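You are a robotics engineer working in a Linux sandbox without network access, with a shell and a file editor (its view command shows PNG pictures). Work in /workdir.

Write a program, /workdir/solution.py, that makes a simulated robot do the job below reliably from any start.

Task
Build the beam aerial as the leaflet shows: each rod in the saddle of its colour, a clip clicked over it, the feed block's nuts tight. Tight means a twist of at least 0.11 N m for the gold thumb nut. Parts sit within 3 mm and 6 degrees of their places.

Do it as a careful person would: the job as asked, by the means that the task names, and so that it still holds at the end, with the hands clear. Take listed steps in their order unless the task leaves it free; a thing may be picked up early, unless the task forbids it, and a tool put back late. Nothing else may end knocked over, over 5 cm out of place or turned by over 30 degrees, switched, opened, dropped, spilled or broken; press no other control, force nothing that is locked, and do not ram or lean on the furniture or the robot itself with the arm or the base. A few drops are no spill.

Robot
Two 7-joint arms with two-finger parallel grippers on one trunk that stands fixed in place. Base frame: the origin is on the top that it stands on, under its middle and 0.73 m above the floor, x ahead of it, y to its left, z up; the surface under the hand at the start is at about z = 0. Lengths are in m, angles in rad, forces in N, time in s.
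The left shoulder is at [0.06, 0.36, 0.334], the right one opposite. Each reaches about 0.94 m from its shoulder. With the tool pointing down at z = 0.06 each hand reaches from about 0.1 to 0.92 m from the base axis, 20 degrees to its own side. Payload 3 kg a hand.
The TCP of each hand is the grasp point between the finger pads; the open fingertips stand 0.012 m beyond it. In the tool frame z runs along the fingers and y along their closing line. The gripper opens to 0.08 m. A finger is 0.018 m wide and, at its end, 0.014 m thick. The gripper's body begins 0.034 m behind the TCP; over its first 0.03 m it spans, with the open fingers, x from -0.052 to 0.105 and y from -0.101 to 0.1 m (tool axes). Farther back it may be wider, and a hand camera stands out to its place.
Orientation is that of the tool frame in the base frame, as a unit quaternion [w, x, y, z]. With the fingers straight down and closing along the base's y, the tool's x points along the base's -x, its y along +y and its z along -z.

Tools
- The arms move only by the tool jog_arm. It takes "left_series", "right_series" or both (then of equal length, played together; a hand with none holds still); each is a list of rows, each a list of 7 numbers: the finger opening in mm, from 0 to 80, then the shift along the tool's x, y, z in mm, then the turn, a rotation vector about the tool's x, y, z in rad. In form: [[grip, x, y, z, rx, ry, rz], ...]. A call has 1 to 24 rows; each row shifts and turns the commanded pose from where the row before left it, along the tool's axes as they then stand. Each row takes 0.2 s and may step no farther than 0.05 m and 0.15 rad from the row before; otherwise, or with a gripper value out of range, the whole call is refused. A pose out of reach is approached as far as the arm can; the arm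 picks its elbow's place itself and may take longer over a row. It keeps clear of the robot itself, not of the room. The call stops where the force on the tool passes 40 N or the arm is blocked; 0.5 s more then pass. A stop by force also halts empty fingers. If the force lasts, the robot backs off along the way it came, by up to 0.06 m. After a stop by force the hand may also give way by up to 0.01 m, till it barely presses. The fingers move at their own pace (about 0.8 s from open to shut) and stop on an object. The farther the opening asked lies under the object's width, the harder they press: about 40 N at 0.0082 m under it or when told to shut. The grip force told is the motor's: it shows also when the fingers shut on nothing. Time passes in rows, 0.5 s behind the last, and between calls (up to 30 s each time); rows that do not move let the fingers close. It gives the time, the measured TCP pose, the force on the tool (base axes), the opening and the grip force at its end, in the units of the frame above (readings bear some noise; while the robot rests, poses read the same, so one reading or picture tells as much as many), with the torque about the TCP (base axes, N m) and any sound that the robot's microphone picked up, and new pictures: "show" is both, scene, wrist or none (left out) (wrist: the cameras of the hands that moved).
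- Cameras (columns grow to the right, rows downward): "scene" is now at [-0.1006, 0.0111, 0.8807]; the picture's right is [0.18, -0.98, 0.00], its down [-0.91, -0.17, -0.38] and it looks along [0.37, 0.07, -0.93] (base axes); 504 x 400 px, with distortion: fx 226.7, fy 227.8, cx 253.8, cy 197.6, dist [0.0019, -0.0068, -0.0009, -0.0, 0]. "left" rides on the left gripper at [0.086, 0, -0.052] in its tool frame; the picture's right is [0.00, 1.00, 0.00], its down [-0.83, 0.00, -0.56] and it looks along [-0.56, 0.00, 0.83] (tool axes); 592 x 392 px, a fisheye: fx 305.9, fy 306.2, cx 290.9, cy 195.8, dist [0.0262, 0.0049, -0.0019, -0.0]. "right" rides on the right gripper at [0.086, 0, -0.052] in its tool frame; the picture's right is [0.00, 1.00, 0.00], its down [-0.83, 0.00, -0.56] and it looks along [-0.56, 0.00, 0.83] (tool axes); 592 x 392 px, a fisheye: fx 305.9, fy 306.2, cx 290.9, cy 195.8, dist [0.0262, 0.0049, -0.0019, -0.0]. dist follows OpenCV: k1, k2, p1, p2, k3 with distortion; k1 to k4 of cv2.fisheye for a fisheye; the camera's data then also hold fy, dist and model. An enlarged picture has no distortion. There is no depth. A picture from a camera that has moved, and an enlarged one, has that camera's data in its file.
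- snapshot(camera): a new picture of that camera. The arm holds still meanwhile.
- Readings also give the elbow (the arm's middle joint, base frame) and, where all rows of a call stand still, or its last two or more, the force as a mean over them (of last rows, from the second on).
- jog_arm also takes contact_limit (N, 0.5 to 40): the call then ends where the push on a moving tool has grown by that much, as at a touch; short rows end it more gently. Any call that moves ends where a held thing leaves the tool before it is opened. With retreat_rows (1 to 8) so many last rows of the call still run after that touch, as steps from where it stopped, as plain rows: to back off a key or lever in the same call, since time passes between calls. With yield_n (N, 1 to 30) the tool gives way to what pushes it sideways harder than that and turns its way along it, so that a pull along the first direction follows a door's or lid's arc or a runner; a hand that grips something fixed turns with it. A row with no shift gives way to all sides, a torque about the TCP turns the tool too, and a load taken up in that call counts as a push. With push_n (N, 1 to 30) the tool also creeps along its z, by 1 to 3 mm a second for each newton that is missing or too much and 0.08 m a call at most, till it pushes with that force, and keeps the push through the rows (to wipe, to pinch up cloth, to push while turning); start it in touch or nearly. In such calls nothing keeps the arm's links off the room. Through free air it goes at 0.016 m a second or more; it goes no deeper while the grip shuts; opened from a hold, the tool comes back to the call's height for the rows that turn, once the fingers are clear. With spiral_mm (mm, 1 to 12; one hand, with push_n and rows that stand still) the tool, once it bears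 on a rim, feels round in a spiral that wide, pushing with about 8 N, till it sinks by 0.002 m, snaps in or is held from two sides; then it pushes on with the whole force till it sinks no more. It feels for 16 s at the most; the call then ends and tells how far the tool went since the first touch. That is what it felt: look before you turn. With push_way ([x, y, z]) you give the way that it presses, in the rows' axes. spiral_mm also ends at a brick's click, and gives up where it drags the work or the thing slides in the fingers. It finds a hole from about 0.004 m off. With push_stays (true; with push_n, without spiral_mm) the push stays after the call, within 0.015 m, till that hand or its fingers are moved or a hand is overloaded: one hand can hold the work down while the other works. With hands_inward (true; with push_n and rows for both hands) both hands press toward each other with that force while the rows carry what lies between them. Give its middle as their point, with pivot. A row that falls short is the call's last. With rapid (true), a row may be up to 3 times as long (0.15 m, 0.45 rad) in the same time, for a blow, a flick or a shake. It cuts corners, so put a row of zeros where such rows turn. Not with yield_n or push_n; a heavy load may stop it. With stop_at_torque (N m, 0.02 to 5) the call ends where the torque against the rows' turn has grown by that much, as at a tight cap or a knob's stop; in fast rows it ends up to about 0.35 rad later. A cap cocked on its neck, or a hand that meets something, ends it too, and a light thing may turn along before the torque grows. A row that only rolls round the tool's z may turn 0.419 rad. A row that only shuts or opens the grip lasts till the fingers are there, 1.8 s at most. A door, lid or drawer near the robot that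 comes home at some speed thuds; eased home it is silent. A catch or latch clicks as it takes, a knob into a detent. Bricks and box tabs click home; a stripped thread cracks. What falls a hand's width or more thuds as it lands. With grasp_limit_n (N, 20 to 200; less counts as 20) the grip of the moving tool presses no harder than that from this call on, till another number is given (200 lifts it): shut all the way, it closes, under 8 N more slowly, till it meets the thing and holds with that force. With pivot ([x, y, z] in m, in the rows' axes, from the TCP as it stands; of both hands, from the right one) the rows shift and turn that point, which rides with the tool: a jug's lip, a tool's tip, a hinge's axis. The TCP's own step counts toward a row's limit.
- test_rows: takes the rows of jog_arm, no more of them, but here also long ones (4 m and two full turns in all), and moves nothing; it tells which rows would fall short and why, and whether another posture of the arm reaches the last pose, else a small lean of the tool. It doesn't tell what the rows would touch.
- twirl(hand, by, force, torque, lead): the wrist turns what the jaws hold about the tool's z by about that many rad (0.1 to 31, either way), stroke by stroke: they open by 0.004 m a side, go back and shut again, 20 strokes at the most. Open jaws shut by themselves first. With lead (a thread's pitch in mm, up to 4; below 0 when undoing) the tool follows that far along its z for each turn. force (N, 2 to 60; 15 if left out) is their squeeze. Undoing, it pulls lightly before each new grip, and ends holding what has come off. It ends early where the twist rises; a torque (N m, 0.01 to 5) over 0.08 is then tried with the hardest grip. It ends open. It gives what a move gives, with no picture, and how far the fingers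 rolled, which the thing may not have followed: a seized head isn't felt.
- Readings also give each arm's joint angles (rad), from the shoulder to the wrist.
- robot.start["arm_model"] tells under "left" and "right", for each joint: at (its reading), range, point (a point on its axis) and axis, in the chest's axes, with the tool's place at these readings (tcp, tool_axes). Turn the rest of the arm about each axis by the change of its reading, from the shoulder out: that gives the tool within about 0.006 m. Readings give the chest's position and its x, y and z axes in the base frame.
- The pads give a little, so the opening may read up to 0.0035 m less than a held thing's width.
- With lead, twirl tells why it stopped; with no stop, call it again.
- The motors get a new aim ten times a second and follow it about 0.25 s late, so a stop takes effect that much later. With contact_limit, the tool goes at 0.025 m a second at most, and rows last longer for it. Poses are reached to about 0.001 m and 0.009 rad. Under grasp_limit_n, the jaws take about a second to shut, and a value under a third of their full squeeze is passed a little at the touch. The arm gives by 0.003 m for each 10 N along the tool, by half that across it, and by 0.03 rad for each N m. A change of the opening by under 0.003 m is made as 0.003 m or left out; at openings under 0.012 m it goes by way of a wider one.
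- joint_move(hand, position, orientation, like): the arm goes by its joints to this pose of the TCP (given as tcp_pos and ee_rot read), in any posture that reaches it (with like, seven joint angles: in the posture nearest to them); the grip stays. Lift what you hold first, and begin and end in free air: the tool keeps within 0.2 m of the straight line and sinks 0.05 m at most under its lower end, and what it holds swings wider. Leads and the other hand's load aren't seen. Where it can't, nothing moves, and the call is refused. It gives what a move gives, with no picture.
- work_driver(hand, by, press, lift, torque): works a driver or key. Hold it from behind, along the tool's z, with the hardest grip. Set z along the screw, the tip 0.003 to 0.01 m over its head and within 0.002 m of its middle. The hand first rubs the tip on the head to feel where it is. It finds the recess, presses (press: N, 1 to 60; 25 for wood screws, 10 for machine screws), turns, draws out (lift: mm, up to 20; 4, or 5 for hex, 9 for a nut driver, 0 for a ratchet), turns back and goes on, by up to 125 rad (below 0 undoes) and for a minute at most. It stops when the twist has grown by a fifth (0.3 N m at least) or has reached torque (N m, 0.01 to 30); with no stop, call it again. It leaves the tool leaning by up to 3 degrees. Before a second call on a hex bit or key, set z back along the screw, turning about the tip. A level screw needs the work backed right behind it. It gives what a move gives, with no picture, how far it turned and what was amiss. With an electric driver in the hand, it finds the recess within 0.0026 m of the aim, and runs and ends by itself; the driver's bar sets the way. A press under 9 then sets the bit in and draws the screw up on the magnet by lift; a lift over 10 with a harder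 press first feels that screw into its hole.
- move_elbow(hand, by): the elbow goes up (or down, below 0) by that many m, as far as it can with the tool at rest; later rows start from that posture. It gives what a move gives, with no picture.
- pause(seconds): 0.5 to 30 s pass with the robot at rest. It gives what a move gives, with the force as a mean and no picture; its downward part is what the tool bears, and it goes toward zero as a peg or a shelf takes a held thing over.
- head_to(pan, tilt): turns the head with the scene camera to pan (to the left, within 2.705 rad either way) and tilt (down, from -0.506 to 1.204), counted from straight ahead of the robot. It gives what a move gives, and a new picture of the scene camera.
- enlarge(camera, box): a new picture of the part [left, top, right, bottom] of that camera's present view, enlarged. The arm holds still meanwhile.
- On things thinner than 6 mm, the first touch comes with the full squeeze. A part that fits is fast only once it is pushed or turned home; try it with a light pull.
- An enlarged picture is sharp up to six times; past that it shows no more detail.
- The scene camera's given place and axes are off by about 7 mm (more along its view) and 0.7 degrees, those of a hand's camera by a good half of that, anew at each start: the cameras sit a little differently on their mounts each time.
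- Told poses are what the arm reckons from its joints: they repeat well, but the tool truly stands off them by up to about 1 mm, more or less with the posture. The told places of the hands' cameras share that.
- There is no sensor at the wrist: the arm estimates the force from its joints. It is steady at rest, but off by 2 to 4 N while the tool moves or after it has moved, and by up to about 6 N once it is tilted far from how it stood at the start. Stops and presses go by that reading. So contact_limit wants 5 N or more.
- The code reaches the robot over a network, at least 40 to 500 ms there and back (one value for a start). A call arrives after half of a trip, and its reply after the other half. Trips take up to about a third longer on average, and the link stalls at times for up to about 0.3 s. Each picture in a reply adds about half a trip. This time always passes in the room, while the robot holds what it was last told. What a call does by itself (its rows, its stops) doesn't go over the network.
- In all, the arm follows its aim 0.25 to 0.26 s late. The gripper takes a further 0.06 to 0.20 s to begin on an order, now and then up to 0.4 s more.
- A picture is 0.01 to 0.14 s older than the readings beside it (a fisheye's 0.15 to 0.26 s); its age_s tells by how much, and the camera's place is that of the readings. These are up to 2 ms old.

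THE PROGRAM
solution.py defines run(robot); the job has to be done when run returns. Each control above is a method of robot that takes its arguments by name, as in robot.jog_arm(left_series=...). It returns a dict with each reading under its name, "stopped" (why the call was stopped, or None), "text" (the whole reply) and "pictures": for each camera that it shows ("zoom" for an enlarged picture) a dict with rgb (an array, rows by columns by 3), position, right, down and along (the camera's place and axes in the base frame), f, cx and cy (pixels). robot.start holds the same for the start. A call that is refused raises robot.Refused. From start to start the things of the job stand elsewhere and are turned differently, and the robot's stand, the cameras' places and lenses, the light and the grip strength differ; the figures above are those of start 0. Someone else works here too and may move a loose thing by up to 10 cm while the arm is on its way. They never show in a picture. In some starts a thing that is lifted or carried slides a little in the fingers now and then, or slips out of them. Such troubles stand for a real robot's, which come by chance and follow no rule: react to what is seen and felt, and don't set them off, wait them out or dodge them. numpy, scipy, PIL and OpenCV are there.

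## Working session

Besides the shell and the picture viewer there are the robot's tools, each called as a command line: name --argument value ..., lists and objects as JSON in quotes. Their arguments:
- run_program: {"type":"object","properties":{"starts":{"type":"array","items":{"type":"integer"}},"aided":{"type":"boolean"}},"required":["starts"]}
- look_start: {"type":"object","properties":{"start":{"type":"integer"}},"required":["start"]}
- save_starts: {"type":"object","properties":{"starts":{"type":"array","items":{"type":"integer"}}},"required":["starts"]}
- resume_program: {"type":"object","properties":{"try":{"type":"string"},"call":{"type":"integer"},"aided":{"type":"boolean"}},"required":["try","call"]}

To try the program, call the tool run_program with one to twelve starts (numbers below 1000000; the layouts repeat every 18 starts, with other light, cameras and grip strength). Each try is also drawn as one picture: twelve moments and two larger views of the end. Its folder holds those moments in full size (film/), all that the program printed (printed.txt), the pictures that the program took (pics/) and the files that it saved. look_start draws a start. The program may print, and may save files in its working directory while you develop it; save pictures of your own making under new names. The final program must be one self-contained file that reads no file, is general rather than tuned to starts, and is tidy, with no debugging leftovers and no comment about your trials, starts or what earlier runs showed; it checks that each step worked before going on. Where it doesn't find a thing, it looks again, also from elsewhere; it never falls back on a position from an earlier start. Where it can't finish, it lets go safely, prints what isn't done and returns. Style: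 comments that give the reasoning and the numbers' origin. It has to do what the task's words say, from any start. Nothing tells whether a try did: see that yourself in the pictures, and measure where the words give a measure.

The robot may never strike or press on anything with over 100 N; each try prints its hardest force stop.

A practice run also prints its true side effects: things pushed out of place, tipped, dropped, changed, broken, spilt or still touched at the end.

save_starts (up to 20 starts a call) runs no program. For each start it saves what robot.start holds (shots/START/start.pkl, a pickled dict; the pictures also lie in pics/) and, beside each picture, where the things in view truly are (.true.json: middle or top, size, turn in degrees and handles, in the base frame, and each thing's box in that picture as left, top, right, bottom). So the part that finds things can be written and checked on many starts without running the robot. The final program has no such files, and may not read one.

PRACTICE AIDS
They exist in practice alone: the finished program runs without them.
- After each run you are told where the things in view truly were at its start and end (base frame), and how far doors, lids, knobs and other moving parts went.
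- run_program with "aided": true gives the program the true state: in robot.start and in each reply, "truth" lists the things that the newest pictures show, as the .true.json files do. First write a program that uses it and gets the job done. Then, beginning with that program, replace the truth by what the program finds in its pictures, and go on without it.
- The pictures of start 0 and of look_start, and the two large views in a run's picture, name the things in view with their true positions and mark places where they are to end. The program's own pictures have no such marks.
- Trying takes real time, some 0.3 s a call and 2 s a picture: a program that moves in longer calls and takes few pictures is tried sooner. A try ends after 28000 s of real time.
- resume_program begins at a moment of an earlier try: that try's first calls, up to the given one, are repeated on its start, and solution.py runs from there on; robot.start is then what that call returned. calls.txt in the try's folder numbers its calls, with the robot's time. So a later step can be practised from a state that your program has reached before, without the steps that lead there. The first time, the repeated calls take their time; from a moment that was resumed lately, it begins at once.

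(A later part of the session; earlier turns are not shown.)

```bash
cd /workdir; cat src/g_chain.py src/h_room.py src/i_arm.py
```

```text
# ----------------------------------------------------------------------------------------
# The arm's joints, to choose postures and to foresee where the links go.
# ----------------------------------------------------------------------------------------

def between(A, B, step, turn_step):
    """Evenly spaced poses on the straight way from A (left out) to B."""
    distance, angle = apart(A, B)
    count = max(1, int(np.ceil(max(distance / step, angle / turn_step) - 1e-6)))
    spin = rotvec(inverse(A) @ B)
    return [pose(A[:3, 3] + t * (B - A)[:3, 3], (A @ turn(*(t * spin)))[:3, :3])
            for t in np.arange(1, count + 1) / count]


def crossing(axis):
    """The matrix that takes the cross product with the axis."""
    return np.array([[0, -axis[2], axis[1]], [axis[2], 0, -axis[0]], [-axis[1], axis[0], 0]])


def spun(axis, angles):
    K, angles = crossing(axis), np.asarray(angles)[..., None, None]
    return np.eye(3) + np.sin(angles) * K + (1 - np.cos(angles)) * (K @ K)


def applied(R, v):
    return (R @ v[..., None])[..., 0]


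def angle_about(axis, u, v):
    """The turn about the axis that takes u nearest to v."""
    return np.arctan2((u @ crossing(axis).T * v).sum(-1), (u * v).sum(-1) - (u @ axis) * (v @ axis))


def two_turns(a, b, u, v, branch):
    """The turns about a and b, the one about b made first, that take u to v; NaN for none."""
    c = a @ b
    s, t = (v @ a - c * (u @ b)) / (1 - c * c), (u @ b - c * (v @ a)) / (1 - c * c)
    rest = ((u * u).sum(-1) - s * s - t * t - 2 * s * t * c) / (1 - c * c)
    out = branch * np.sqrt(np.where(rest >= 0, rest, np.nan))
    halfway = s[..., None] * a + t[..., None] * b + out[..., None] * (crossing(a) @ b)
    return angle_about(a, halfway, v), angle_about(b, u, halfway)


class Chain:
    """Three axes meet in the shoulder and two in the wrist, so for each angle of the last
    joint the others follow in closed form."""

    def __init__(self, model, chest):
        self.at = np.array(model["at"])
        self.low, self.high = np.array(model["range"]).T
        self.points = carry(chest, model["point"])
        self.axes = unit(np.array(model["axis"])) @ chest[:3, :3].T
        axes = Rotation.from_matrix(np.array(model["tool_axes"]).T).as_matrix()
        self.tool = chest @ pose(model["tcp"], axes)
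        self.shoulder = self.points[0]

    def forward(self, joints):
        """The tool's pose, and a point on each joint's axis with the axis; also for stacks."""
        R, p, points, axes = np.eye(3), np.zeros(joints.shape[:-1] + (3,)), [], []
        for k in range(7):
            points.append(R @ self.points[k] + p)
            R = R @ spun(self.axes[k], joints[..., k] - self.at[k])
            axes.append(R @ self.axes[k])
            p = points[k] - R @ self.points[k]
        tool = np.zeros(joints.shape[:-1] + (4, 4))
        tool[..., :3, :3], tool[..., :3, 3], tool[..., 3, 3] = R, p, 1
        return tool @ self.tool, np.stack(points, -2), np.stack(axes, -2)

    def postures(self, T, lasts):
        """All postures that reach T with one of these angles of the last joint."""
        a, (shoulder, elbow, wrist, flange) = self.axes, self.points[[0, 3, 5, 6]]
        last, branch = np.tile(lasts - self.at[6], 2), np.repeat((-1, 1), len(lasts))
        whole = T @ inverse(self.tool)
        R = whole[:3, :3] @ spun(a[6], -last)
        arm = carry(whole, flange) + R @ (wrist - flange) - shoulder
        # The elbow sets the length from shoulder to wrist, the wrist turns the hand against that
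        # line, and the shoulder turns it all into place.
        u, v = wrist - elbow, shoulder - elbow
        along = (u @ a[3]) * (v @ a[3])
        cos = ((u @ u + v @ v - (arm * arm).sum(1)) / 2 - along) / (
            norm(crossing(a[3]) @ u) * norm(crossing(a[3]) @ v))
        bend = angle_about(a[3], u, v) - np.arccos(np.where(np.abs(cos) <= 1, cos, np.nan))
        fifth, sixth = two_turns(a[4], a[5], applied(R.transpose(0, 2, 1), -arm),
                                 spun(a[3], -bend) @ v - u, branch)
        R = R @ spun(a[5], -sixth) @ spun(a[4], -fifth) @ spun(a[3], -bend)
        found = []
        for branch in (-1, 1):
            first, second = two_turns(a[0], a[1], a[2], R @ a[2], branch)
            third = angle_about(a[2], a[3], spun(a[1], -second) @ spun(a[0], -first) @ R @ a[3])
            found.append(np.column_stack([first, second, third, bend, fifth, sixth, last]))
        found = (np.vstack(found) + self.at - self.low) % (2 * np.pi) + self.low
        return found[self.spare(found) > 0]

    def follow(self, joints, T):
        """The joints that reach T with the least motion, as rows of jog_arm do, or None."""
        for _ in range(8):
            tool, points, axes = self.forward(joints)
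            error = np.r_[(T - tool)[:3, 3], cv2.Rodrigues(T[:3, :3] @ tool[:3, :3].T)[0][:, 0]]
            if norm(error) < 2e-3:
                return joints
            J = np.vstack([np.cross(axes, tool[:3, 3] - points).T, axes.T])
            step = J.T @ np.linalg.solve(J @ J.T + 1e-5 * np.eye(6), error)
            joints = joints + step * min(1, 0.5 / np.abs(step).max())
        return None

    def links(self, joints):
        """The links as capsules (one end, the other, radius): upper arm, shoulder, elbow,
        forearm, wrist, last link, hand. Sizes are read off pictures of the arm."""
        tool, points, axes = self.forward(joints)
        p, a = np.moveaxis(points, -2, 0), np.moveaxis(axes, -2, 0)
        forearm = a[4] * ((p[3] - p[5]) * a[4]).sum(-1, keepdims=True)
        tcp, back = tool[..., :3, 3], -tool[..., :3, 2]
        ends = [(p[0], p[2]), (p[0] - 0.065 * a[1], p[0] + 0.065 * a[1]),
                (p[3] - 0.06 * a[3], p[3] + 0.06 * a[3]), (p[5] + 0.85 * forearm, p[5]),
                (p[5] - 0.065 * a[5], p[5] + 0.065 * a[5]), (tcp + 0.15 * back, tcp + 0.22 * back),
                (tcp + 0.07 * back, tcp + 0.1 * back)]
        first, second = (np.stack(end, -2) for end in zip(*ends))
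        return first, second, np.array([0.065, 0.065, 0.065, 0.065, 0.055, 0.05, 0.11])

    def strain(self, joints):
        """How awkward postures are: the elbow swung out from above the line from shoulder to
        wrist, the upper arm and the forearm twisted, a joint near its stop."""
        points = self.forward(joints)[1]
        line = unit(points[..., 5, :] - self.shoulder)
        elbow, up = (unit(np.cross(line, v)) for v in (points[..., 3, :] - self.shoulder, UP))
        swing = np.arccos(np.clip((elbow * up).sum(-1), -1, 1))
        flipped = ramp(np.abs(joints[..., 2]), 1.5, 1.9)  # the arm reaches back over its shoulder
        return (1.2 * swing ** 2 + 0.04 * joints[..., 2] ** 2 + 0.2 * joints[..., 4] ** 2
                + ramp(self.spare(joints), 0.3, 0) ** 2 + 5 * flipped)

    def spare(self, joints):
        """The angle left to the nearest stop."""
        return np.minimum(joints - self.low, self.high - joints).min(-1)


# ----------------------------------------------------------------------------------------
# What the hands and arms have to keep clear of.
# ----------------------------------------------------------------------------------------

# One half of the hand as boxes in the tool frame: spans in x, |y| and z, in mm, measured with
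# the other hand's camera. The first three are a finger, and move out by half the opening.
HAND_BOXES = np.array([
    [(-9.5, 9.5), (0, 14), (-5, 12)], [(-10, 10), (2, 20), (-14, -5)],
    [(-11, 11), (6, 26), (-34, -14)],
    [(-20, 20), (0, 103), (-80, -34)], [(-30, 30), (0, 105), (-125, -80)],  # body, with its cable
    [(-52, -20), (0, 15), (-78, -44)],  # the box on its back
    [(75, 109), (0, 13), (-80, -48)], [(20, 80), (0, 8), (-98, -67)],  # camera and bracket
    [(-45, 45), (0, 90), (-150, -108)]]) * MM  # last link
FINGER_TRAVEL = np.array([[[0], [0.5 * (k < 3)], [0]] for k in range(len(HAND_BOXES))])
HALF_HAND = [box(*spans, "black") for spans in HAND_BOXES[:4] / MM]  # what its own camera sees
TRAVEL_HEIGHT = 0.115  # the aerial is 79 mm tall, the tape measure 67 mm


def hand_outline():
    """Points on the boxes' edges, at most 18 mm apart, and the way each moves with the jaws."""
    points = []
    for (spans, travel), side in itertools.product(zip(HAND_BOXES, FINGER_TRAVEL), (-1, 1)):
        for axis in range(3):
            ticks = list(spans)
            ticks[axis] = np.linspace(*spans[axis], int(np.ptp(spans[axis]) / (18 * MM)) + 2)
            points += [(x, side * y, z, 0, side * travel[1, 0], 0)
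                       for x, y, z in itertools.product(*ticks)]
    return np.hsplit(np.unique(points, axis=0), 2)


HAND_POINTS, HAND_TRAVEL = hand_outline()


def hand_points(opening):
    return HAND_POINTS + opening * HAND_TRAVEL


def hand_gap(T, opening, points):
    """How far the nearest of the points is from the hand at T."""
    if not len(points):
        return 1.0
    local = (points - T[:3, 3]) @ T[:3, :3]
    local[:, 1] = np.abs(local[:, 1])
    boxes = HAND_BOXES + opening * FINGER_TRAVEL
    out = np.maximum(np.abs(local[:, None] - boxes.mean(2)) - np.ptp(boxes, axis=2) / 2, 0)
    return np.sqrt(np.einsum("pbi,pbi->pb", out, out).min())


def raised(T, points):
    """T, lifted till these points of the tool frame are all at travel height."""
    return shift(z=max(0.0, TRAVEL_HEIGHT - carry(T, points)[:, 2].min())) @ T


def capsule_gap(points, first, second, radius):
    along = second - first
    offsets = points[..., None, :] - first
    share = np.clip(np.einsum("...ci,ci->...c", offsets, along) / (along ** 2).sum(1), 0, 1)
    offsets = offsets - share[..., None] * along
    return (np.sqrt(np.einsum("...i,...i->...", offsets, offsets)) - radius).min(-1)


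def trunk(chains):
    """The robot's fixed parts as capsules: the head's post with its foot, plate and mast, and
    under each shoulder the column with its base."""
    capsules = [((0, 0, 0), (0, 0, 0.03), 0.055), ((-0.08, 0, 0.07), (0.04, 0, 0.07), 0.028),
                ((0, 0, 0.08), (-0.16, 0, 0.85), 0.022)]
    for chain in chains:
        foot = chain.shoulder * [1, 1, 0]
        capsules += [(foot, chain.shoulder, 0.075),
                     (foot + [-0.06, 0, 0], foot + [-0.08, 0, 0.02], 0.1)]
    return [np.array(column, float) for column in zip(*capsules)]


class Part:
    def __init__(self, kind, T):
        self.kind, self.pose = kind, T
        self.seat = None
        self.held = False
        self.judged = False  # whether it was asked yet if the part lies in the aerial's way


class Room:
    def __init__(self, chains):
        self.chains = chains
        self.trunk = trunk(chains.values())
        self.boom = self.leaflet = None
        self.parts = []
        self.clutter = np.zeros((0, 3))  # points on things that don't belong to the job

    def loose(self, kind=None):
        return [part for part in self.parts
                if not (part.seat or part.held) and kind in (None, part.kind)]

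    def built(self, seat):
        return next((part for part in self.parts if part.seat is seat), None)

    def things(self, without=None):
        """Shapes and poses of all that is known to stand on the bench."""
        known = [(part.kind, part.pose) for part in self.parts
                 if part is not without and not part.held]
        return known + [("boom", self.boom), ("leaflet", self.leaflet)]

    def solids(self, without=None):
        return [(SHAPES[kind], T) for kind, T in self.things(without)]

    def cloud(self, without, finished=False):
        """Their surfaces as points; if finished, with the aerial as it will be in the end."""
        things = self.things(without)
        if finished:
            things += [(seat.kind, self.boom @ seat.pose) for seat in SEATS if not self.built(seat)]
        return cKDTree(np.vstack([self.clutter] + [carry(T, SKINS[kind]) for kind, T in things]))

    def wall_gap(self, points):
        """The wall runs along the boom, right behind the leaflet's prop."""
        behind = self.boom[:3, 1] @ (self.leaflet - self.boom)[:3, 3] + 0.193
        return behind - (points - self.boom[:3, 3]) @ self.boom[:3, 1]

    def gap(self, points, other_arm):
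        """The room that points have before they come too near something big. The robot itself
        stops about 25 mm short of its own body; 8 mm cover the error of the leaflet's pose."""
        capsules = [np.concatenate(pair) for pair in zip(self.trunk, other_arm)]
        gap = np.minimum(capsule_gap(points, *capsules) - 0.025, self.wall_gap(points) - 0.02)
        return np.minimum(gap, LEAFLET_ROOM.gap(carry(inverse(self.leaflet), points)) - 0.008)


# ----------------------------------------------------------------------------------------
# One arm: its readings, moves and camera.
# ----------------------------------------------------------------------------------------

class Setback(Exception):
    """A step didn't work out; it can be planned anew from how things now stand. The weight
    tells how much that counts towards giving the step up."""

    def __init__(self, what, weight=1):
        super().__init__(what)
        self.weight = weight


class Arm:
    def __init__(self, robot, hand, room):
        self.robot, self.hand, self.room, self.chain = robot, hand, room, room.chains[hand]
        self.note(robot.start)
        self.aim, self.opening = self.tcp, min(self.width, 0.08)
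        self.lens = robot.start["pictures"][hand]
        self.mount = inverse(self.tcp) @ View(self.lens).told
        self.fix = None  # the camera's true pose in the told one, once calibrated
        self.boom = None  # the boom's pose as this arm reckons it
        self.table = table_colour(self.lens["rgb"])
        self.other = None
        self.park = self.joints
        self.arrived = True
        self.load, self.grip = None, None  # the part held and its pose in the tool frame

    def note(self, reply):
        w, x, y, z = reply[self.hand + "_ee_rot"]
        self.tcp = pose(reply[self.hand + "_tcp_pos"], Rotation.from_quat([x, y, z, w]).as_matrix())
        self.width = reply[self.hand + "_gripper_width"]
        self.joints = np.array(reply[self.hand + "_joint angles"])
        return reply

    def outline(self):
        """Points on the hand and on what it holds, in the tool frame."""
        if self.load is None:
            return hand_points(self.opening)
        return np.vstack([hand_points(self.width), carry(self.grip, SKINS[self.load.kind][::4])])

    def solids(self):
        """The hand as its own camera sees it: shapes and poses."""
        halves = [self.tcp, self.tcp @ turn(z=np.pi)]
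        return ([(HALF_HAND[:3], T @ shift(y=self.width / 2)) for T in halves]
                + [(HALF_HAND[3:], T) for T in halves])

    def choose_park(self):
        """The idle arm waits high up and as far round to its own side as the wall allows. There
        it is out of the other arm's way and out of the head's view of the bench."""
        for azimuth in np.arange(80, -61, -10) * DEG * np.sign(self.chain.shoulder[1]):
            at = self.chain.shoulder * [1, 1, 0] + carry(turn(z=azimuth), (0.4, 0, 0.72))
            T = downward(at, azimuth + np.pi / 2)
            found = self.room.wall_gap(carry(T, HAND_POINTS)).min() > 0.06 and self.posture(T)
            if found:
                self.park = found[1]
                return

    def link_gap(self, joints, other_joints):
        """The room left round the links from the elbow on, for a stack of postures. They stay
        above all that lies on the bench."""
        first, second, radius = self.chain.links(joints)
        link = np.array([2, 2, 3, 3, 3, 3, 4, 4, 5, 5])
        share = np.array([0, 1, 0, 0.25, 0.5, 0.75, 0, 1, 0, 1])[:, None]
        points = first[:, link] + share * (second - first)[:, link]
        gap = self.room.gap(points, self.other.chain.links(other_joints))
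        return (np.minimum(gap, points[..., 2] - 0.04) - radius[link]).min(1)

    def posture(self, T, ways=(), spare=0.08):
        """The easiest posture at T from which the arm can follow each way, a list of poses,
        while the other arm is parked. Gives its cost and the joints at the first way's end."""
        chain = self.chain

        def ranked(lasts):
            found = chain.postures(T, lasts)
            found = found[chain.spare(found) > spare]
            strain = chain.strain(found)
            found, strain = found[strain < 5], strain[strain < 5]
            gap = self.link_gap(found, self.other.park) if len(found) else strain
            cost = strain + 0.5 * ramp(gap, 0.03, 0)
            return [(cost[k], found[k]) for k in np.argsort(cost) if gap[k] > 0]

        coarse = ranked(np.arange(chain.low[6], chain.high[6], 4 * DEG))
        if not coarse:
            return None
        fine = ranked(coarse[0][1][6] + np.linspace(-3, 3, 25) * DEG)
        for cost, joints in fine[:1] + coarse[2:14:4]:
            ends = [self.traced(joints, T, way, spare) for way in ways or [[]]]
            if all(end is not None for end in ends):
                return cost, ends[0]
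        return None

    def traced(self, joints, T, way, spare):
        """The joints after jogging from T along the way, or None if something is in the way."""
        passed = [joints]
        for A, B in zip([T, *way], way):
            for step in between(A, B, 0.05, 0.3):
                passed.append(self.chain.follow(passed[-1], step))
                if passed[-1] is None or self.chain.spare(passed[-1]) < spare / 2:
                    return None
        return passed[-1] if self.link_gap(np.array(passed), self.other.park).min() > 0 else None

    def route(self, goal, seed=0):
        """Postures that lead to the goal on straight lines in joint space, high enough over the
        bench and clear of the big things, or None."""
        outline, other = self.outline(), self.other.chain.links(self.other.joints)

        def gap(path):
            tools = self.chain.forward(path)[0]
            points = outline @ tools[:, :3, :3].transpose(0, 2, 1) + tools[:, None, :3, 3]
            height = points[..., 2].min(1) - 0.08
            return np.min([height, self.room.gap(points, other).min(1),
                           self.link_gap(path, self.other.joints)], 0)

        def clear(a, b):
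            share = np.linspace(0, 1, int(np.abs(b - a).max() / 0.1) + 6)[:, None]
            # 15 mm to spare, but for the first and last stretch if an end has less.
            need = np.minimum(0.015, np.minimum(ends[0] + 0.02 * norm(a + share * (b - a) - start),
                                                ends[1] + 0.02 * norm(a + share * (b - a) - goal)))
            return all((gap((a + share * (b - a))[k::3]) > need[k::3] - 0.004).all() for k in range(3))

        start = self.joints
        ends = gap(np.array([start, goal]))
        if not seed and clear(start, goal):
            return [goal]
        rng = np.random.default_rng(seed)
        vias = start + rng.uniform(0, 1, (400, 1)) * (goal - start)
        vias += rng.normal(0, 1, vias.shape) * rng.uniform(0.05, 0.7, (400, 1))
        vias = vias.clip(self.chain.low + 0.1, self.chain.high - 0.1)
        vias = vias[np.argsort(norm(vias - start) + norm(vias - goal))]
        tilts = self.chain.forward(np.vstack([start, goal, vias]))[0][:, 2, 2]
        vias = vias[tilts[2:] < tilts[:2].max() + 0.25]  # The hand keeps pointing down.
        vias = vias[gap(vias) > 0.02]
        firsts, lasts = [], []
        for via in vias:
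            onward, back = clear(start, via), clear(via, goal)
            if onward and back:
                return [via, goal]
            firsts += [via] * onward
            lasts += [via] * back
        for first, last in itertools.product(firsts[:12], lasts[:12]):
            if clear(first, last):
                return [first, last, goal]
        return None

    def swing(self, joints, halvings=1):
        """Goes to a posture by joint_move and tells whether that was allowed. It refuses to stray
        far from the straight line, so a long way may take two calls."""
        T = self.chain.forward(joints)[0]
        try:
            reply = self.note(self.robot.joint_move(
                hand=self.hand, position=T[:3, 3].tolist(), like=joints.tolist(),
                orientation=np.roll(Rotation.from_matrix(T[:3, :3]).as_quat(), 1).tolist()))
        except self.robot.Refused:
            halfway = (self.joints + joints) / 2
            return halvings > 0 and all(self.swing(q, halvings - 1) for q in (halfway, joints))
        self.arrived = not reply["stopped"] and apart(self.tcp, T)[0] < 0.005
        self.aim = T if self.arrived else self.tcp
        self.check_load()
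        if not self.arrived:
            raise Setback(f"the {self.hand} arm was stopped: {reply['stopped']}")
        return True

    def travel(self, joints):
        """Parks the other arm and goes to the posture."""
        self.other.move_to(self.other.park)
        self.move_to(joints)

    def stands_at(self, joints):
        """Joints 1 and 3 can make up for each other, so it is the links that count."""
        here, there = (self.chain.forward(q) for q in (self.joints, joints))
        return np.abs(here[0] - there[0]).max() < 0.012 and norm(here[1] - there[1]).max() < 0.02

    def is_near(self, T):
        distance, angle = apart(self.tcp, T)
        return distance < 0.025 and angle < 16 * DEG

    def move_to(self, joints):
        if self.stands_at(joints):
            return
        self.rise()
        for seed in range(5):
            route = self.route(joints, seed)
            if route and all(self.swing(via) for via in route):
                return
        raise Setback(f"no way for the {self.hand} arm")

    def check_load(self):
        """The thinnest hold, on a rod's shaft, is 6 mm wide."""
        if self.load and self.width < 2 * MM:
            self.room.parts.remove(self.load)
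            self.load = None
            raise Setback("the part slipped out of the fingers")

    def rise(self):
        above = raised(self.aim, self.outline())
        if above[2, 3] - self.aim[2, 3] > 0.008:
            self.go(above)

    def go(self, *poses, step=0.035, opening=None, still=0, **more):
        """Jogs through the poses, then stands for some rows. Gives the reply; self.arrived
        tells whether the tool got there."""
        if opening is not None:
            self.opening = opening
        moves = []
        for goal in poses:
            for T in between(self.aim, goal, step, 0.12):
                move = inverse(self.aim) @ T
                moves.append([*move[:3, 3] / MM, *rotvec(move)])
                self.aim = T
        rows = [[float(v) for v in (self.opening / MM, *move)] for move in moves + [[0] * 6] * still]
        for first in range(0, len(rows), 24):  # A call takes 24 rows at the most.
            reply = self.note(self.robot.jog_arm(
                **{self.hand + "_series": rows[first:first + 24]}, **more))
            if reply["stopped"]:
                break
        distance, angle = apart(self.aim, self.tcp)
        self.arrived = not reply["stopped"] and distance < 2.5 * MM and angle < 1.5 * DEG
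        if not self.arrived:
            self.aim = self.tcp  # Rows go on from where the arm stopped.
        self.check_load()
        return reply

    def press(self, force, **more):
        """Pushes along the tool's z and eases off again. Gives the reply to the push, and the
        tool's pose under it."""
        reply, pressed = self.go(still=8, push_n=force, **more), self.tcp
        # The arm gives by 0.3 mm to the N, so its aim has gone that much deeper than the tool.
        self.aim = self.tcp @ shift(z=0.3 * MM * force)
        self.go(self.tcp @ shift(z=0.5 * MM), step=3 * MM)
        self.aim = self.tcp
        return reply, pressed

    def jaws(self, opening):
        return self.go(opening=opening, still=1)

    def camera_at(self, T):
        """The hand's camera as it would stand with the tool at T."""
        told = T @ self.mount
        axes = dict(zip(("right", "down", "along", "position"), told[:3].T))
        return View({**self.lens, **axes}, self.fix)

    def look(self, points=None):
        """A picture, enlarged round the points if any are given."""
        if points is None:
            return View(self.robot.snapshot(camera=self.hand)["pictures"][self.hand], self.fix)
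        return enlarged(self.robot, self.hand, self.camera_at(self.tcp), points, self.fix)


def enlarged(robot, camera, view, points, fix):
    """A new, square picture of the part of the view that shows the points."""
    pixels = view.project(points)
    low, high = pixels.min(0), pixels.max(0)
    half = np.clip((high - low).max() / 2, view.size[0] / 12, view.size.min() / 2)
    middle = np.clip((low + high) / 2, half, view.size - half)
    frame = [int(v) for v in (*middle - half, *middle + half)]
    return View(robot.enlarge(camera=camera, box=frame)["pictures"]["zoom"], fix)
```

```bash
cd /workdir; cat src/j_plan.py
```

```text
# ----------------------------------------------------------------------------------------
# Planning the next move of a part. A part that can be taken from straight above goes to its
# seat. One that lies awkwardly is first moved to open bench; one on its side is tipped upright.
# ----------------------------------------------------------------------------------------

SIZE = {kind: np.ptp(corners, axis=0) for kind, corners in CORNERS.items()}
PLAY = 10 * MM  # how much wider than the part the jaws open


class Grasp:
    """A way to take a resting part. gripped is the part's pose once the jaws have shut. If it
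    were set down on the same spot, the tool would end at down and the part at rest."""

    def __init__(self, cost, tool, width, opening, gripped, down=None, rest=None):
        self.cost, self.tool, self.width, self.opening = cost, tool, width, min(opening, 0.08)
        self.gripped = gripped
        self.down = tool if down is None else down
        self.rest = gripped if rest is None else rest
        self.grip = inverse(tool) @ gripped


def fitting_grasps(kind, P):
    """Grasps from straight above, with the fingertips high enough to clear the seat. The block
    is taken beside its rods, across its width; the others across their x."""
    if P[2, 2] < 0.9:
        return
    if kind == "block":
        holds = [((x, 0, 8), yaw, 28) for x in (-22, 22) for yaw in (90, 270)]
    elif kind == "nut":
        holds = [((0, 0, 9), yaw, 17.5) for yaw in range(0, 360, 30)]
    elif kind == "clip":
        holds = [((0, 0, 10.5), yaw, 27) for yaw in (0, 180)]
    else:
        holds = [((0, 0, 12.5), yaw, 14) for yaw in (0, 180)]
    for at, yaw, width in holds:
        yield Grasp(0, P @ downward(np.array(at) * MM, yaw * DEG), width * MM, width * MM + PLAY, P)


def tipping_grasps(kind, P):
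    """Grasps that turn a clip or nut by a quarter towards upright. The hand can lean 50 degrees
    with its camera up and 30 with it down before it nears the bench; the part falls the last 10."""
    if P[2, 2] > 0.9:
        return
    if P[2, 2] > -0.9:
        tops = [unit(P[:3, 2] * [1, 1, 0])]
    else:
        tops = [(P @ turn(z=a * DEG))[:3, 1] for a in range(0, 360, 30 if kind == "nut" else 180)]
    middle = P[:3, 3]
    for top, lean in itertools.product(tops, (50 * DEG, -30 * DEG)):
        axis = np.cross(top, UP)
        rest = resting(kind, about(middle, 90 * DEG * axis) @ P)
        tipped = resting(kind, about(middle, 80 * DEG * axis) @ P)
        # The TCP is 17.5 mm up both before and after, which keeps the fingertips 3 mm up.
        at = middle + (17.5 * MM - middle[2]) * UP + (17.5 * MM - rest[2, 3]) * top
        tool = downward(at, bearing(axis) + np.pi * (lean > 0)) @ turn(y=lean)
        width = np.ptp(carry(P, CORNERS[kind]) @ axis)
        yield Grasp(0.2 * (lean < 0), tool, width, width + PLAY, P, tipped @ inverse(P) @ tool, rest)


def moving_grasps(kind, P):
    """All grasps that are good enough to move a part, the plainest first. Leaning and rolling
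    keep the hand's wide body off the boom; a skewed grasp turns the part as the jaws shut."""
    # Each hold: cost, place, direction of the closing line, width, most skew and most roll.
    x, y = P[:3, 0], P[:3, 1]
    if kind == "nut" and abs(P[2, 2]) > 0.9:
        holds = [(0, 0 * x, np.cos(a) * x + np.sin(a) * y, 17.5, 0, 8) for a in np.arange(12) * 15 * DEG]
    elif kind in ("nut", "clip"):
        holds = [(0.3 * k, 0 * x, P[:3, k], SIZE[kind][k] / MM, 24, 16)
                 for k in range(3) if abs(P[2, k]) < 0.5]
    elif kind == "block":
        holds = [(0, s * 24 * x, y, 28, 12, 0) for s in (-1, 1)] + [(0.3, 0 * x, x, 68, 0, 0)]
        holds += [(0.4 + abs(s) / 100, s * y, x, 6, 12, 24) for s in (-74, -55, -30, 30, 55, 74)]
    else:
        end = ROD_LENGTH[kind] / 2 - 8
        holds = [(0, 0 * x, x, 14, 12, 8)]
        holds += [(0.2 + abs(s) / 200, s * y, x, 7, 12, 24) for s in (-end, -45, -25, 25, 45, end)]
    choices = [(hold[0] + (lean / 50) ** 2 + (roll / 14) ** 2 + (skew / 18) ** 2, k, flip, lean, roll, skew)
               for k, hold in enumerate(holds) for flip in (0, 180) for lean in (0, 18, 34, 48, -15, -28)
               for skew in range(-hold[4], hold[4] + 1, 12) for roll in range(-hold[5], hold[5] + 1, 8)]
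    for cost, k, flip, lean, roll, skew in sorted(choices):
        at, width = P[:3, 3] + holds[k][1] * MM, holds[k][3] * MM
        opening = max(width + PLAY + (0.4 * abs(skew) + 0.25 * abs(roll)) * MM, 0.018)
        tool = (downward(at, bearing(holds[k][2]) + (flip + skew) * DEG)
                @ turn(x=roll * DEG) @ turn(y=lean * DEG) @ shift(z=-6 * MM))
        tips = carry(tool, hand_points(opening)[HAND_TRAVEL[:, 1] != 0])[:, 2].min()
        # A rolled hand's lower finger rises as it shuts, so it may start nearer the bench.
        tool = shift(z=(3 - abs(roll) / 24) * MM - tips) @ tool
        yield Grasp(cost, tool, width, opening, about(at, skew * DEG * UP) @ P)


class Move:
    """One pick and place. Ways are lists of poses that start low and end at travel height."""

    def __init__(self, part, arm, grasp, cost, joints, way_in, way_out):
        self.part, self.arm, self.grasp, self.cost, self.joints = part, arm, grasp, cost, joints
        self.way_in, self.way_out = way_in, way_out
        self.seated = None  # the part's pose in the boom's frame, if it goes to its seat
        self.rest = self.way_down = self.way_off = None  # else its next pose on the bench
        self.next_joints = None


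class Planner:
    def __init__(self, room, arms, bench, barred, part, seat):
        self.room, self.arms, self.part, self.kind = room, arms, part, part.kind
        self.seat, self.bench, self.barred = seat, bench, barred
        self.now, self.later = room.cloud(part), room.cloud(part, finished=True)
        self.seatings = {}

    def free(self, way, opening, cloud, margin):
        """Whether the hand can follow the way without touching the bench or what lies on it."""
        if carry(way[0], hand_points(opening))[:, 2].min() < 1.5 * MM:
            return False
        near = cloud.data[cloud.query_ball_point(way[0][:3, 3], 0.17)]
        steps = [way[0]] + [T for A, B in zip(way, way[1:]) for T in between(A, B, 0.012, 0.1)]
        return all(hand_gap(T, opening, near) > margin for T in steps)

    def approach(self, tool, opening, P, cloud, margin):
        """The open hand's way up from a part at P: back along the fingers first, or straight."""
        if hand_gap(tool, opening, carry(P, SKINS[self.kind])) < 1 * MM:
            return None
        for back in (0.025, 0.0) if tool[2, 2] > -0.99 else (0.0,):
            way = [tool, tool @ shift(z=-back)]
            way.append(raised(way[-1], hand_points(opening)))
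            if self.free(way, opening, cloud, margin):
                return way
        return None

    def carried(self, grasp):
        return np.vstack([hand_points(grasp.width), carry(grasp.grip, CORNERS[self.kind])])

    def departure(self, grasp, cloud, margin):
        """The way out with the part: straight up, or first level out from under the boom, with a
        turn if the part is hemmed in."""
        held = carry(grasp.grip, SKINS[self.kind])
        at_rest = cloud.query(carry(self.part.pose, SKINS[self.kind]))[0].min()
        # Between two skins the distance reads up to 2.5 mm too long.
        need = min(margin + 2.5 * MM, at_rest - 0.5 * MM)
        low = shift(z=3 * MM) @ grasp.tool
        for spin, length in itertools.product((0, 20, -20, 40, -40), (0, 0.025, 0.05, 0.08, 0.12)):
            for a in range(0, 360 if length else 1, 30):
                slide = length * (self.room.boom @ turn(z=a * DEG))[:3, 0]
                out = pose(slide) @ about(low[:3, 3], spin * DEG * UP) @ low
                passed = itertools.chain(
                    (shift(z=z * MM) @ out for z in (36, 24, *range(0, 80, 4))),
                    (T for B in [out] for T in between(low, B, 0.004, 0.03)))
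                if all(cloud.query(carry(T, held), distance_upper_bound=0.02)[0].min() > need
                       for T in passed):
                    way = [low, out, raised(out, self.carried(grasp))]
                    if self.free(way, grasp.width, cloud, min(margin, 2 * MM)):
                        return way
        return None

    def reach(self, arm, ways, outlines, easy):
        """The arm's cost and joints for ways that begin at one pose, or None. Where easy, with
        enough in hand that a part some mm off its place can still be reached."""
        other = arm.other.chain.links(arm.other.park)
        for way, outline in zip(ways, outlines):
            points = np.vstack([carry(T, outline) for T in way])
            if self.room.gap(points, other).min() < 0.012 * easy:
                return None
        found = arm.posture(ways[0][0], [way[1:] for way in ways], 0.2 if easy else 0.12)
        return found if found and found[0] < (1.0 if easy else 5.0) else None

    def takes(self, grasp, P, arms, margin, easy=False):
        """A move for each of the arms that can take the part at P with the grasp."""
        cloud = self.later if easy else self.now
        way_in = self.approach(grasp.tool, grasp.opening, P, cloud, margin)
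        if way_in is None:
            return []
        arms = [arm for arm in arms if norm(grasp.tool[:3, 3] - arm.chain.shoulder) < 0.95
                and not self.barred(arm, grasp.tool)]
        arms = [arm for arm in arms if self.reach(arm, [way_in], [hand_points(grasp.opening)], easy)]
        way_out = arms and self.departure(grasp, cloud, margin)
        if not way_out or self.view_of(arms[0], way_in[-1], P) < 0.5:
            return []
        moves = []
        for arm in arms:
            found = self.reach(arm, [way_in, way_out], [hand_points(grasp.opening), self.carried(grasp)], easy)
            if found:
                # Time counts a little: a rad of travel takes 1.5 s.
                cost = grasp.cost + found[0] + 0.1 * np.abs(found[1] - arm.joints).max()
                cost += 0.4 * (not arm.other.stands_at(arm.other.park)) - 0.3 * arm.is_near(way_in[-1])
                moves.append(Move(self.part, arm, grasp, cost, found[1], way_in, way_out))
        return moves

    def view_of(self, arm, T, P):
        """The share of the part that the camera would see with the tool at T."""
        view, points = arm.camera_at(T), carry(P, SKINS[self.kind][::5])
        things = [(SHAPES[kind], T) for kind, T in self.room.things(self.part)
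                  if kind == "boom" or T[2, 3] > 0.03]
        return np.mean(view.shows(view.project(points)) & ~hidden(view.eye, points, things))

    def seating(self, arm, grip):
        """The easiest way for the arm to hold the part over its seat: cost, joints and pose."""
        if self.kind == "nut":  # round, so any grip comes to the same
            grip = inverse(downward(inverse(grip)[:3, 3], 0))
        key = arm.hand, tuple(np.round(grip, 3).ravel())
        if key not in self.seatings:
            found = []
            for yaw in range(0, 360, 90 if self.kind == "nut" else 180):
                tool = self.room.boom @ self.seat.pose @ turn(z=yaw * DEG) @ inverse(grip)
                outline = np.vstack([hand_points(0.04), carry(grip, CORNERS[self.kind])])
                reach = not self.barred(arm, tool) and self.reach(
                    arm, [[tool, raised(tool, outline)]], [outline], False)
                if reach:
                    found.append((*reach, tool))
            self.seatings[key] = found
        return self.seatings[key]

    def fittings(self, P, arms, margin, easy=False):
        """Moves that take the part from P to its seat."""
        for grasp in fitting_grasps(self.kind, P):
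            able = [arm for arm in arms if self.seating(arm, grasp.grip)]
            for move in self.takes(grasp, P, able, margin, easy) if able else []:
                cost, move.next_joints, tool = min(
                    self.seating(move.arm, grasp.grip),
                    key=lambda found: found[0] + 0.1 * np.abs(found[1] - move.joints).max())
                move.cost += cost + 0.1 * np.abs(move.next_joints - move.joints).max()
                move.seated = inverse(self.room.boom) @ tool @ grasp.grip
                yield move

    def ready(self, P, arms):
        """Whether one of the arms can easily get the part further from P."""
        tippings = (self.takes(grasp, P, arms, 8 * MM, True) for grasp in tipping_grasps(self.kind, P))
        return any(self.fittings(P, arms, 8 * MM, True)) or any(tippings)

    def stage(self, move):
        """Finds the move a spot on the bench from which the part is ready to go on, if
        possible in the same hand. Tells whether there is one."""
        arm, grasp = move.arm, move.grasp
        here, goal = grasp.rest[:3, 3] * [1, 1, 0], (self.room.boom @ self.seat.pose)[:3, 3]
        spots = self.bench.spots()
        # The hand wants about 0.13 m from tall things and 0.09 m from other parts, and an arm
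        # is at ease about 0.5 m from its shoulder.
        tall = self.later.data[:, 2] > 0.025
        to_tall, to_low = (cKDTree(self.later.data[some, :2]).query(spots[:, :2])[0] for some in (tall, ~tall))
        to_tall = np.minimum(to_tall, capsule_gap(spots, *self.room.trunk) - 0.03)
        effort = (0.4 * norm(spots - here) + 0.3 * norm(spots - goal)
                  + 0.6 * ramp(to_tall, 0.13, 0.03) + 0.4 * ramp(to_low, 0.09, 0.03)
                  + 2 * ramp(np.abs(norm((spots - arm.chain.shoulder)[:, :2]) - 0.52), 0.1, 0.6))
        yaws = np.arange(-180, 180, 30) * DEG
        effort = effort[:, None] + 0.03 * np.abs(yaws)
        effort += np.random.default_rng(0).uniform(0, 0.25, effort.shape)  # for variety early on
        fallback, tried = None, 0
        for index in np.argsort(effort, axis=None)[:1500]:
            level = pose(spots[index // len(yaws)], yaws[index % len(yaws)] * UP) @ pose(-here)
            rest, tool = level @ grasp.rest, level @ grasp.down
            points = carry(rest, SKINS[self.kind][::4])
            if self.later.query(points, distance_upper_bound=0.03)[0].min() < 0.025 or not self.bench.bears(points):
                continue
            way = self.approach(tool, grasp.opening, level @ grasp.down @ grasp.grip, self.now, 8 * MM)
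            if way is None or self.barred(arm, tool):
                continue
            down = [tool, raised(tool, self.carried(grasp))]
            found = self.reach(arm, [down, way], [self.carried(grasp), hand_points(grasp.opening)], False)
            tried += 1
            if found and found[0] < 2:
                choice = rest, down, way, found[1]
                if self.ready(rest, [arm]):
                    fallback = choice
                    break
                if fallback is None and self.ready(rest, [arm.other]):
                    fallback = choice
            if tried > (50 if fallback else 200):
                break
        if fallback:
            move.rest, move.way_down, move.way_off, move.next_joints = fallback
        return bool(fallback)

    def best(self, grasps, margin):
        """The cheapest move with one of the grasps that has a spot to go to."""
        moves = []
        for grasp in grasps:
            if len(moves) > 11 or (moves and grasp.cost > min(move.cost for move in moves) - 0.3):
                break
            moves += self.takes(grasp, self.part.pose, self.arms, margin)
        return next((move for move in sorted(moves, key=lambda move: move.cost)[:4]
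                     if self.stage(move)), None)

    def fitting_move(self, most=3.5):
        moves = [move for move in self.fittings(self.part.pose, self.arms, 4 * MM) if move.cost < most]
        return min(moves, key=lambda move: move.cost, default=None)

    def tipping_move(self):
        return self.best(tipping_grasps(self.kind, self.part.pose), 5 * MM)

    def clearing_move(self):
        P = self.part.pose
        return self.best(moving_grasps(self.kind, P), 5 * MM) or self.best(moving_grasps(self.kind, P), 2 * MM)

    def stays_free(self):
        """Whether the part can still be taken with ease once the aerial is finished."""
        P = self.part.pose
        if self.later.query(carry(P, SKINS[self.kind]))[0].min() > 0.13:
            return True
        for grasp in itertools.takewhile(lambda grasp: grasp.cost < 0.6, moving_grasps(self.kind, P)):
            if self.takes(grasp, P, self.arms, 8 * MM, True):
                return True
        return False
```

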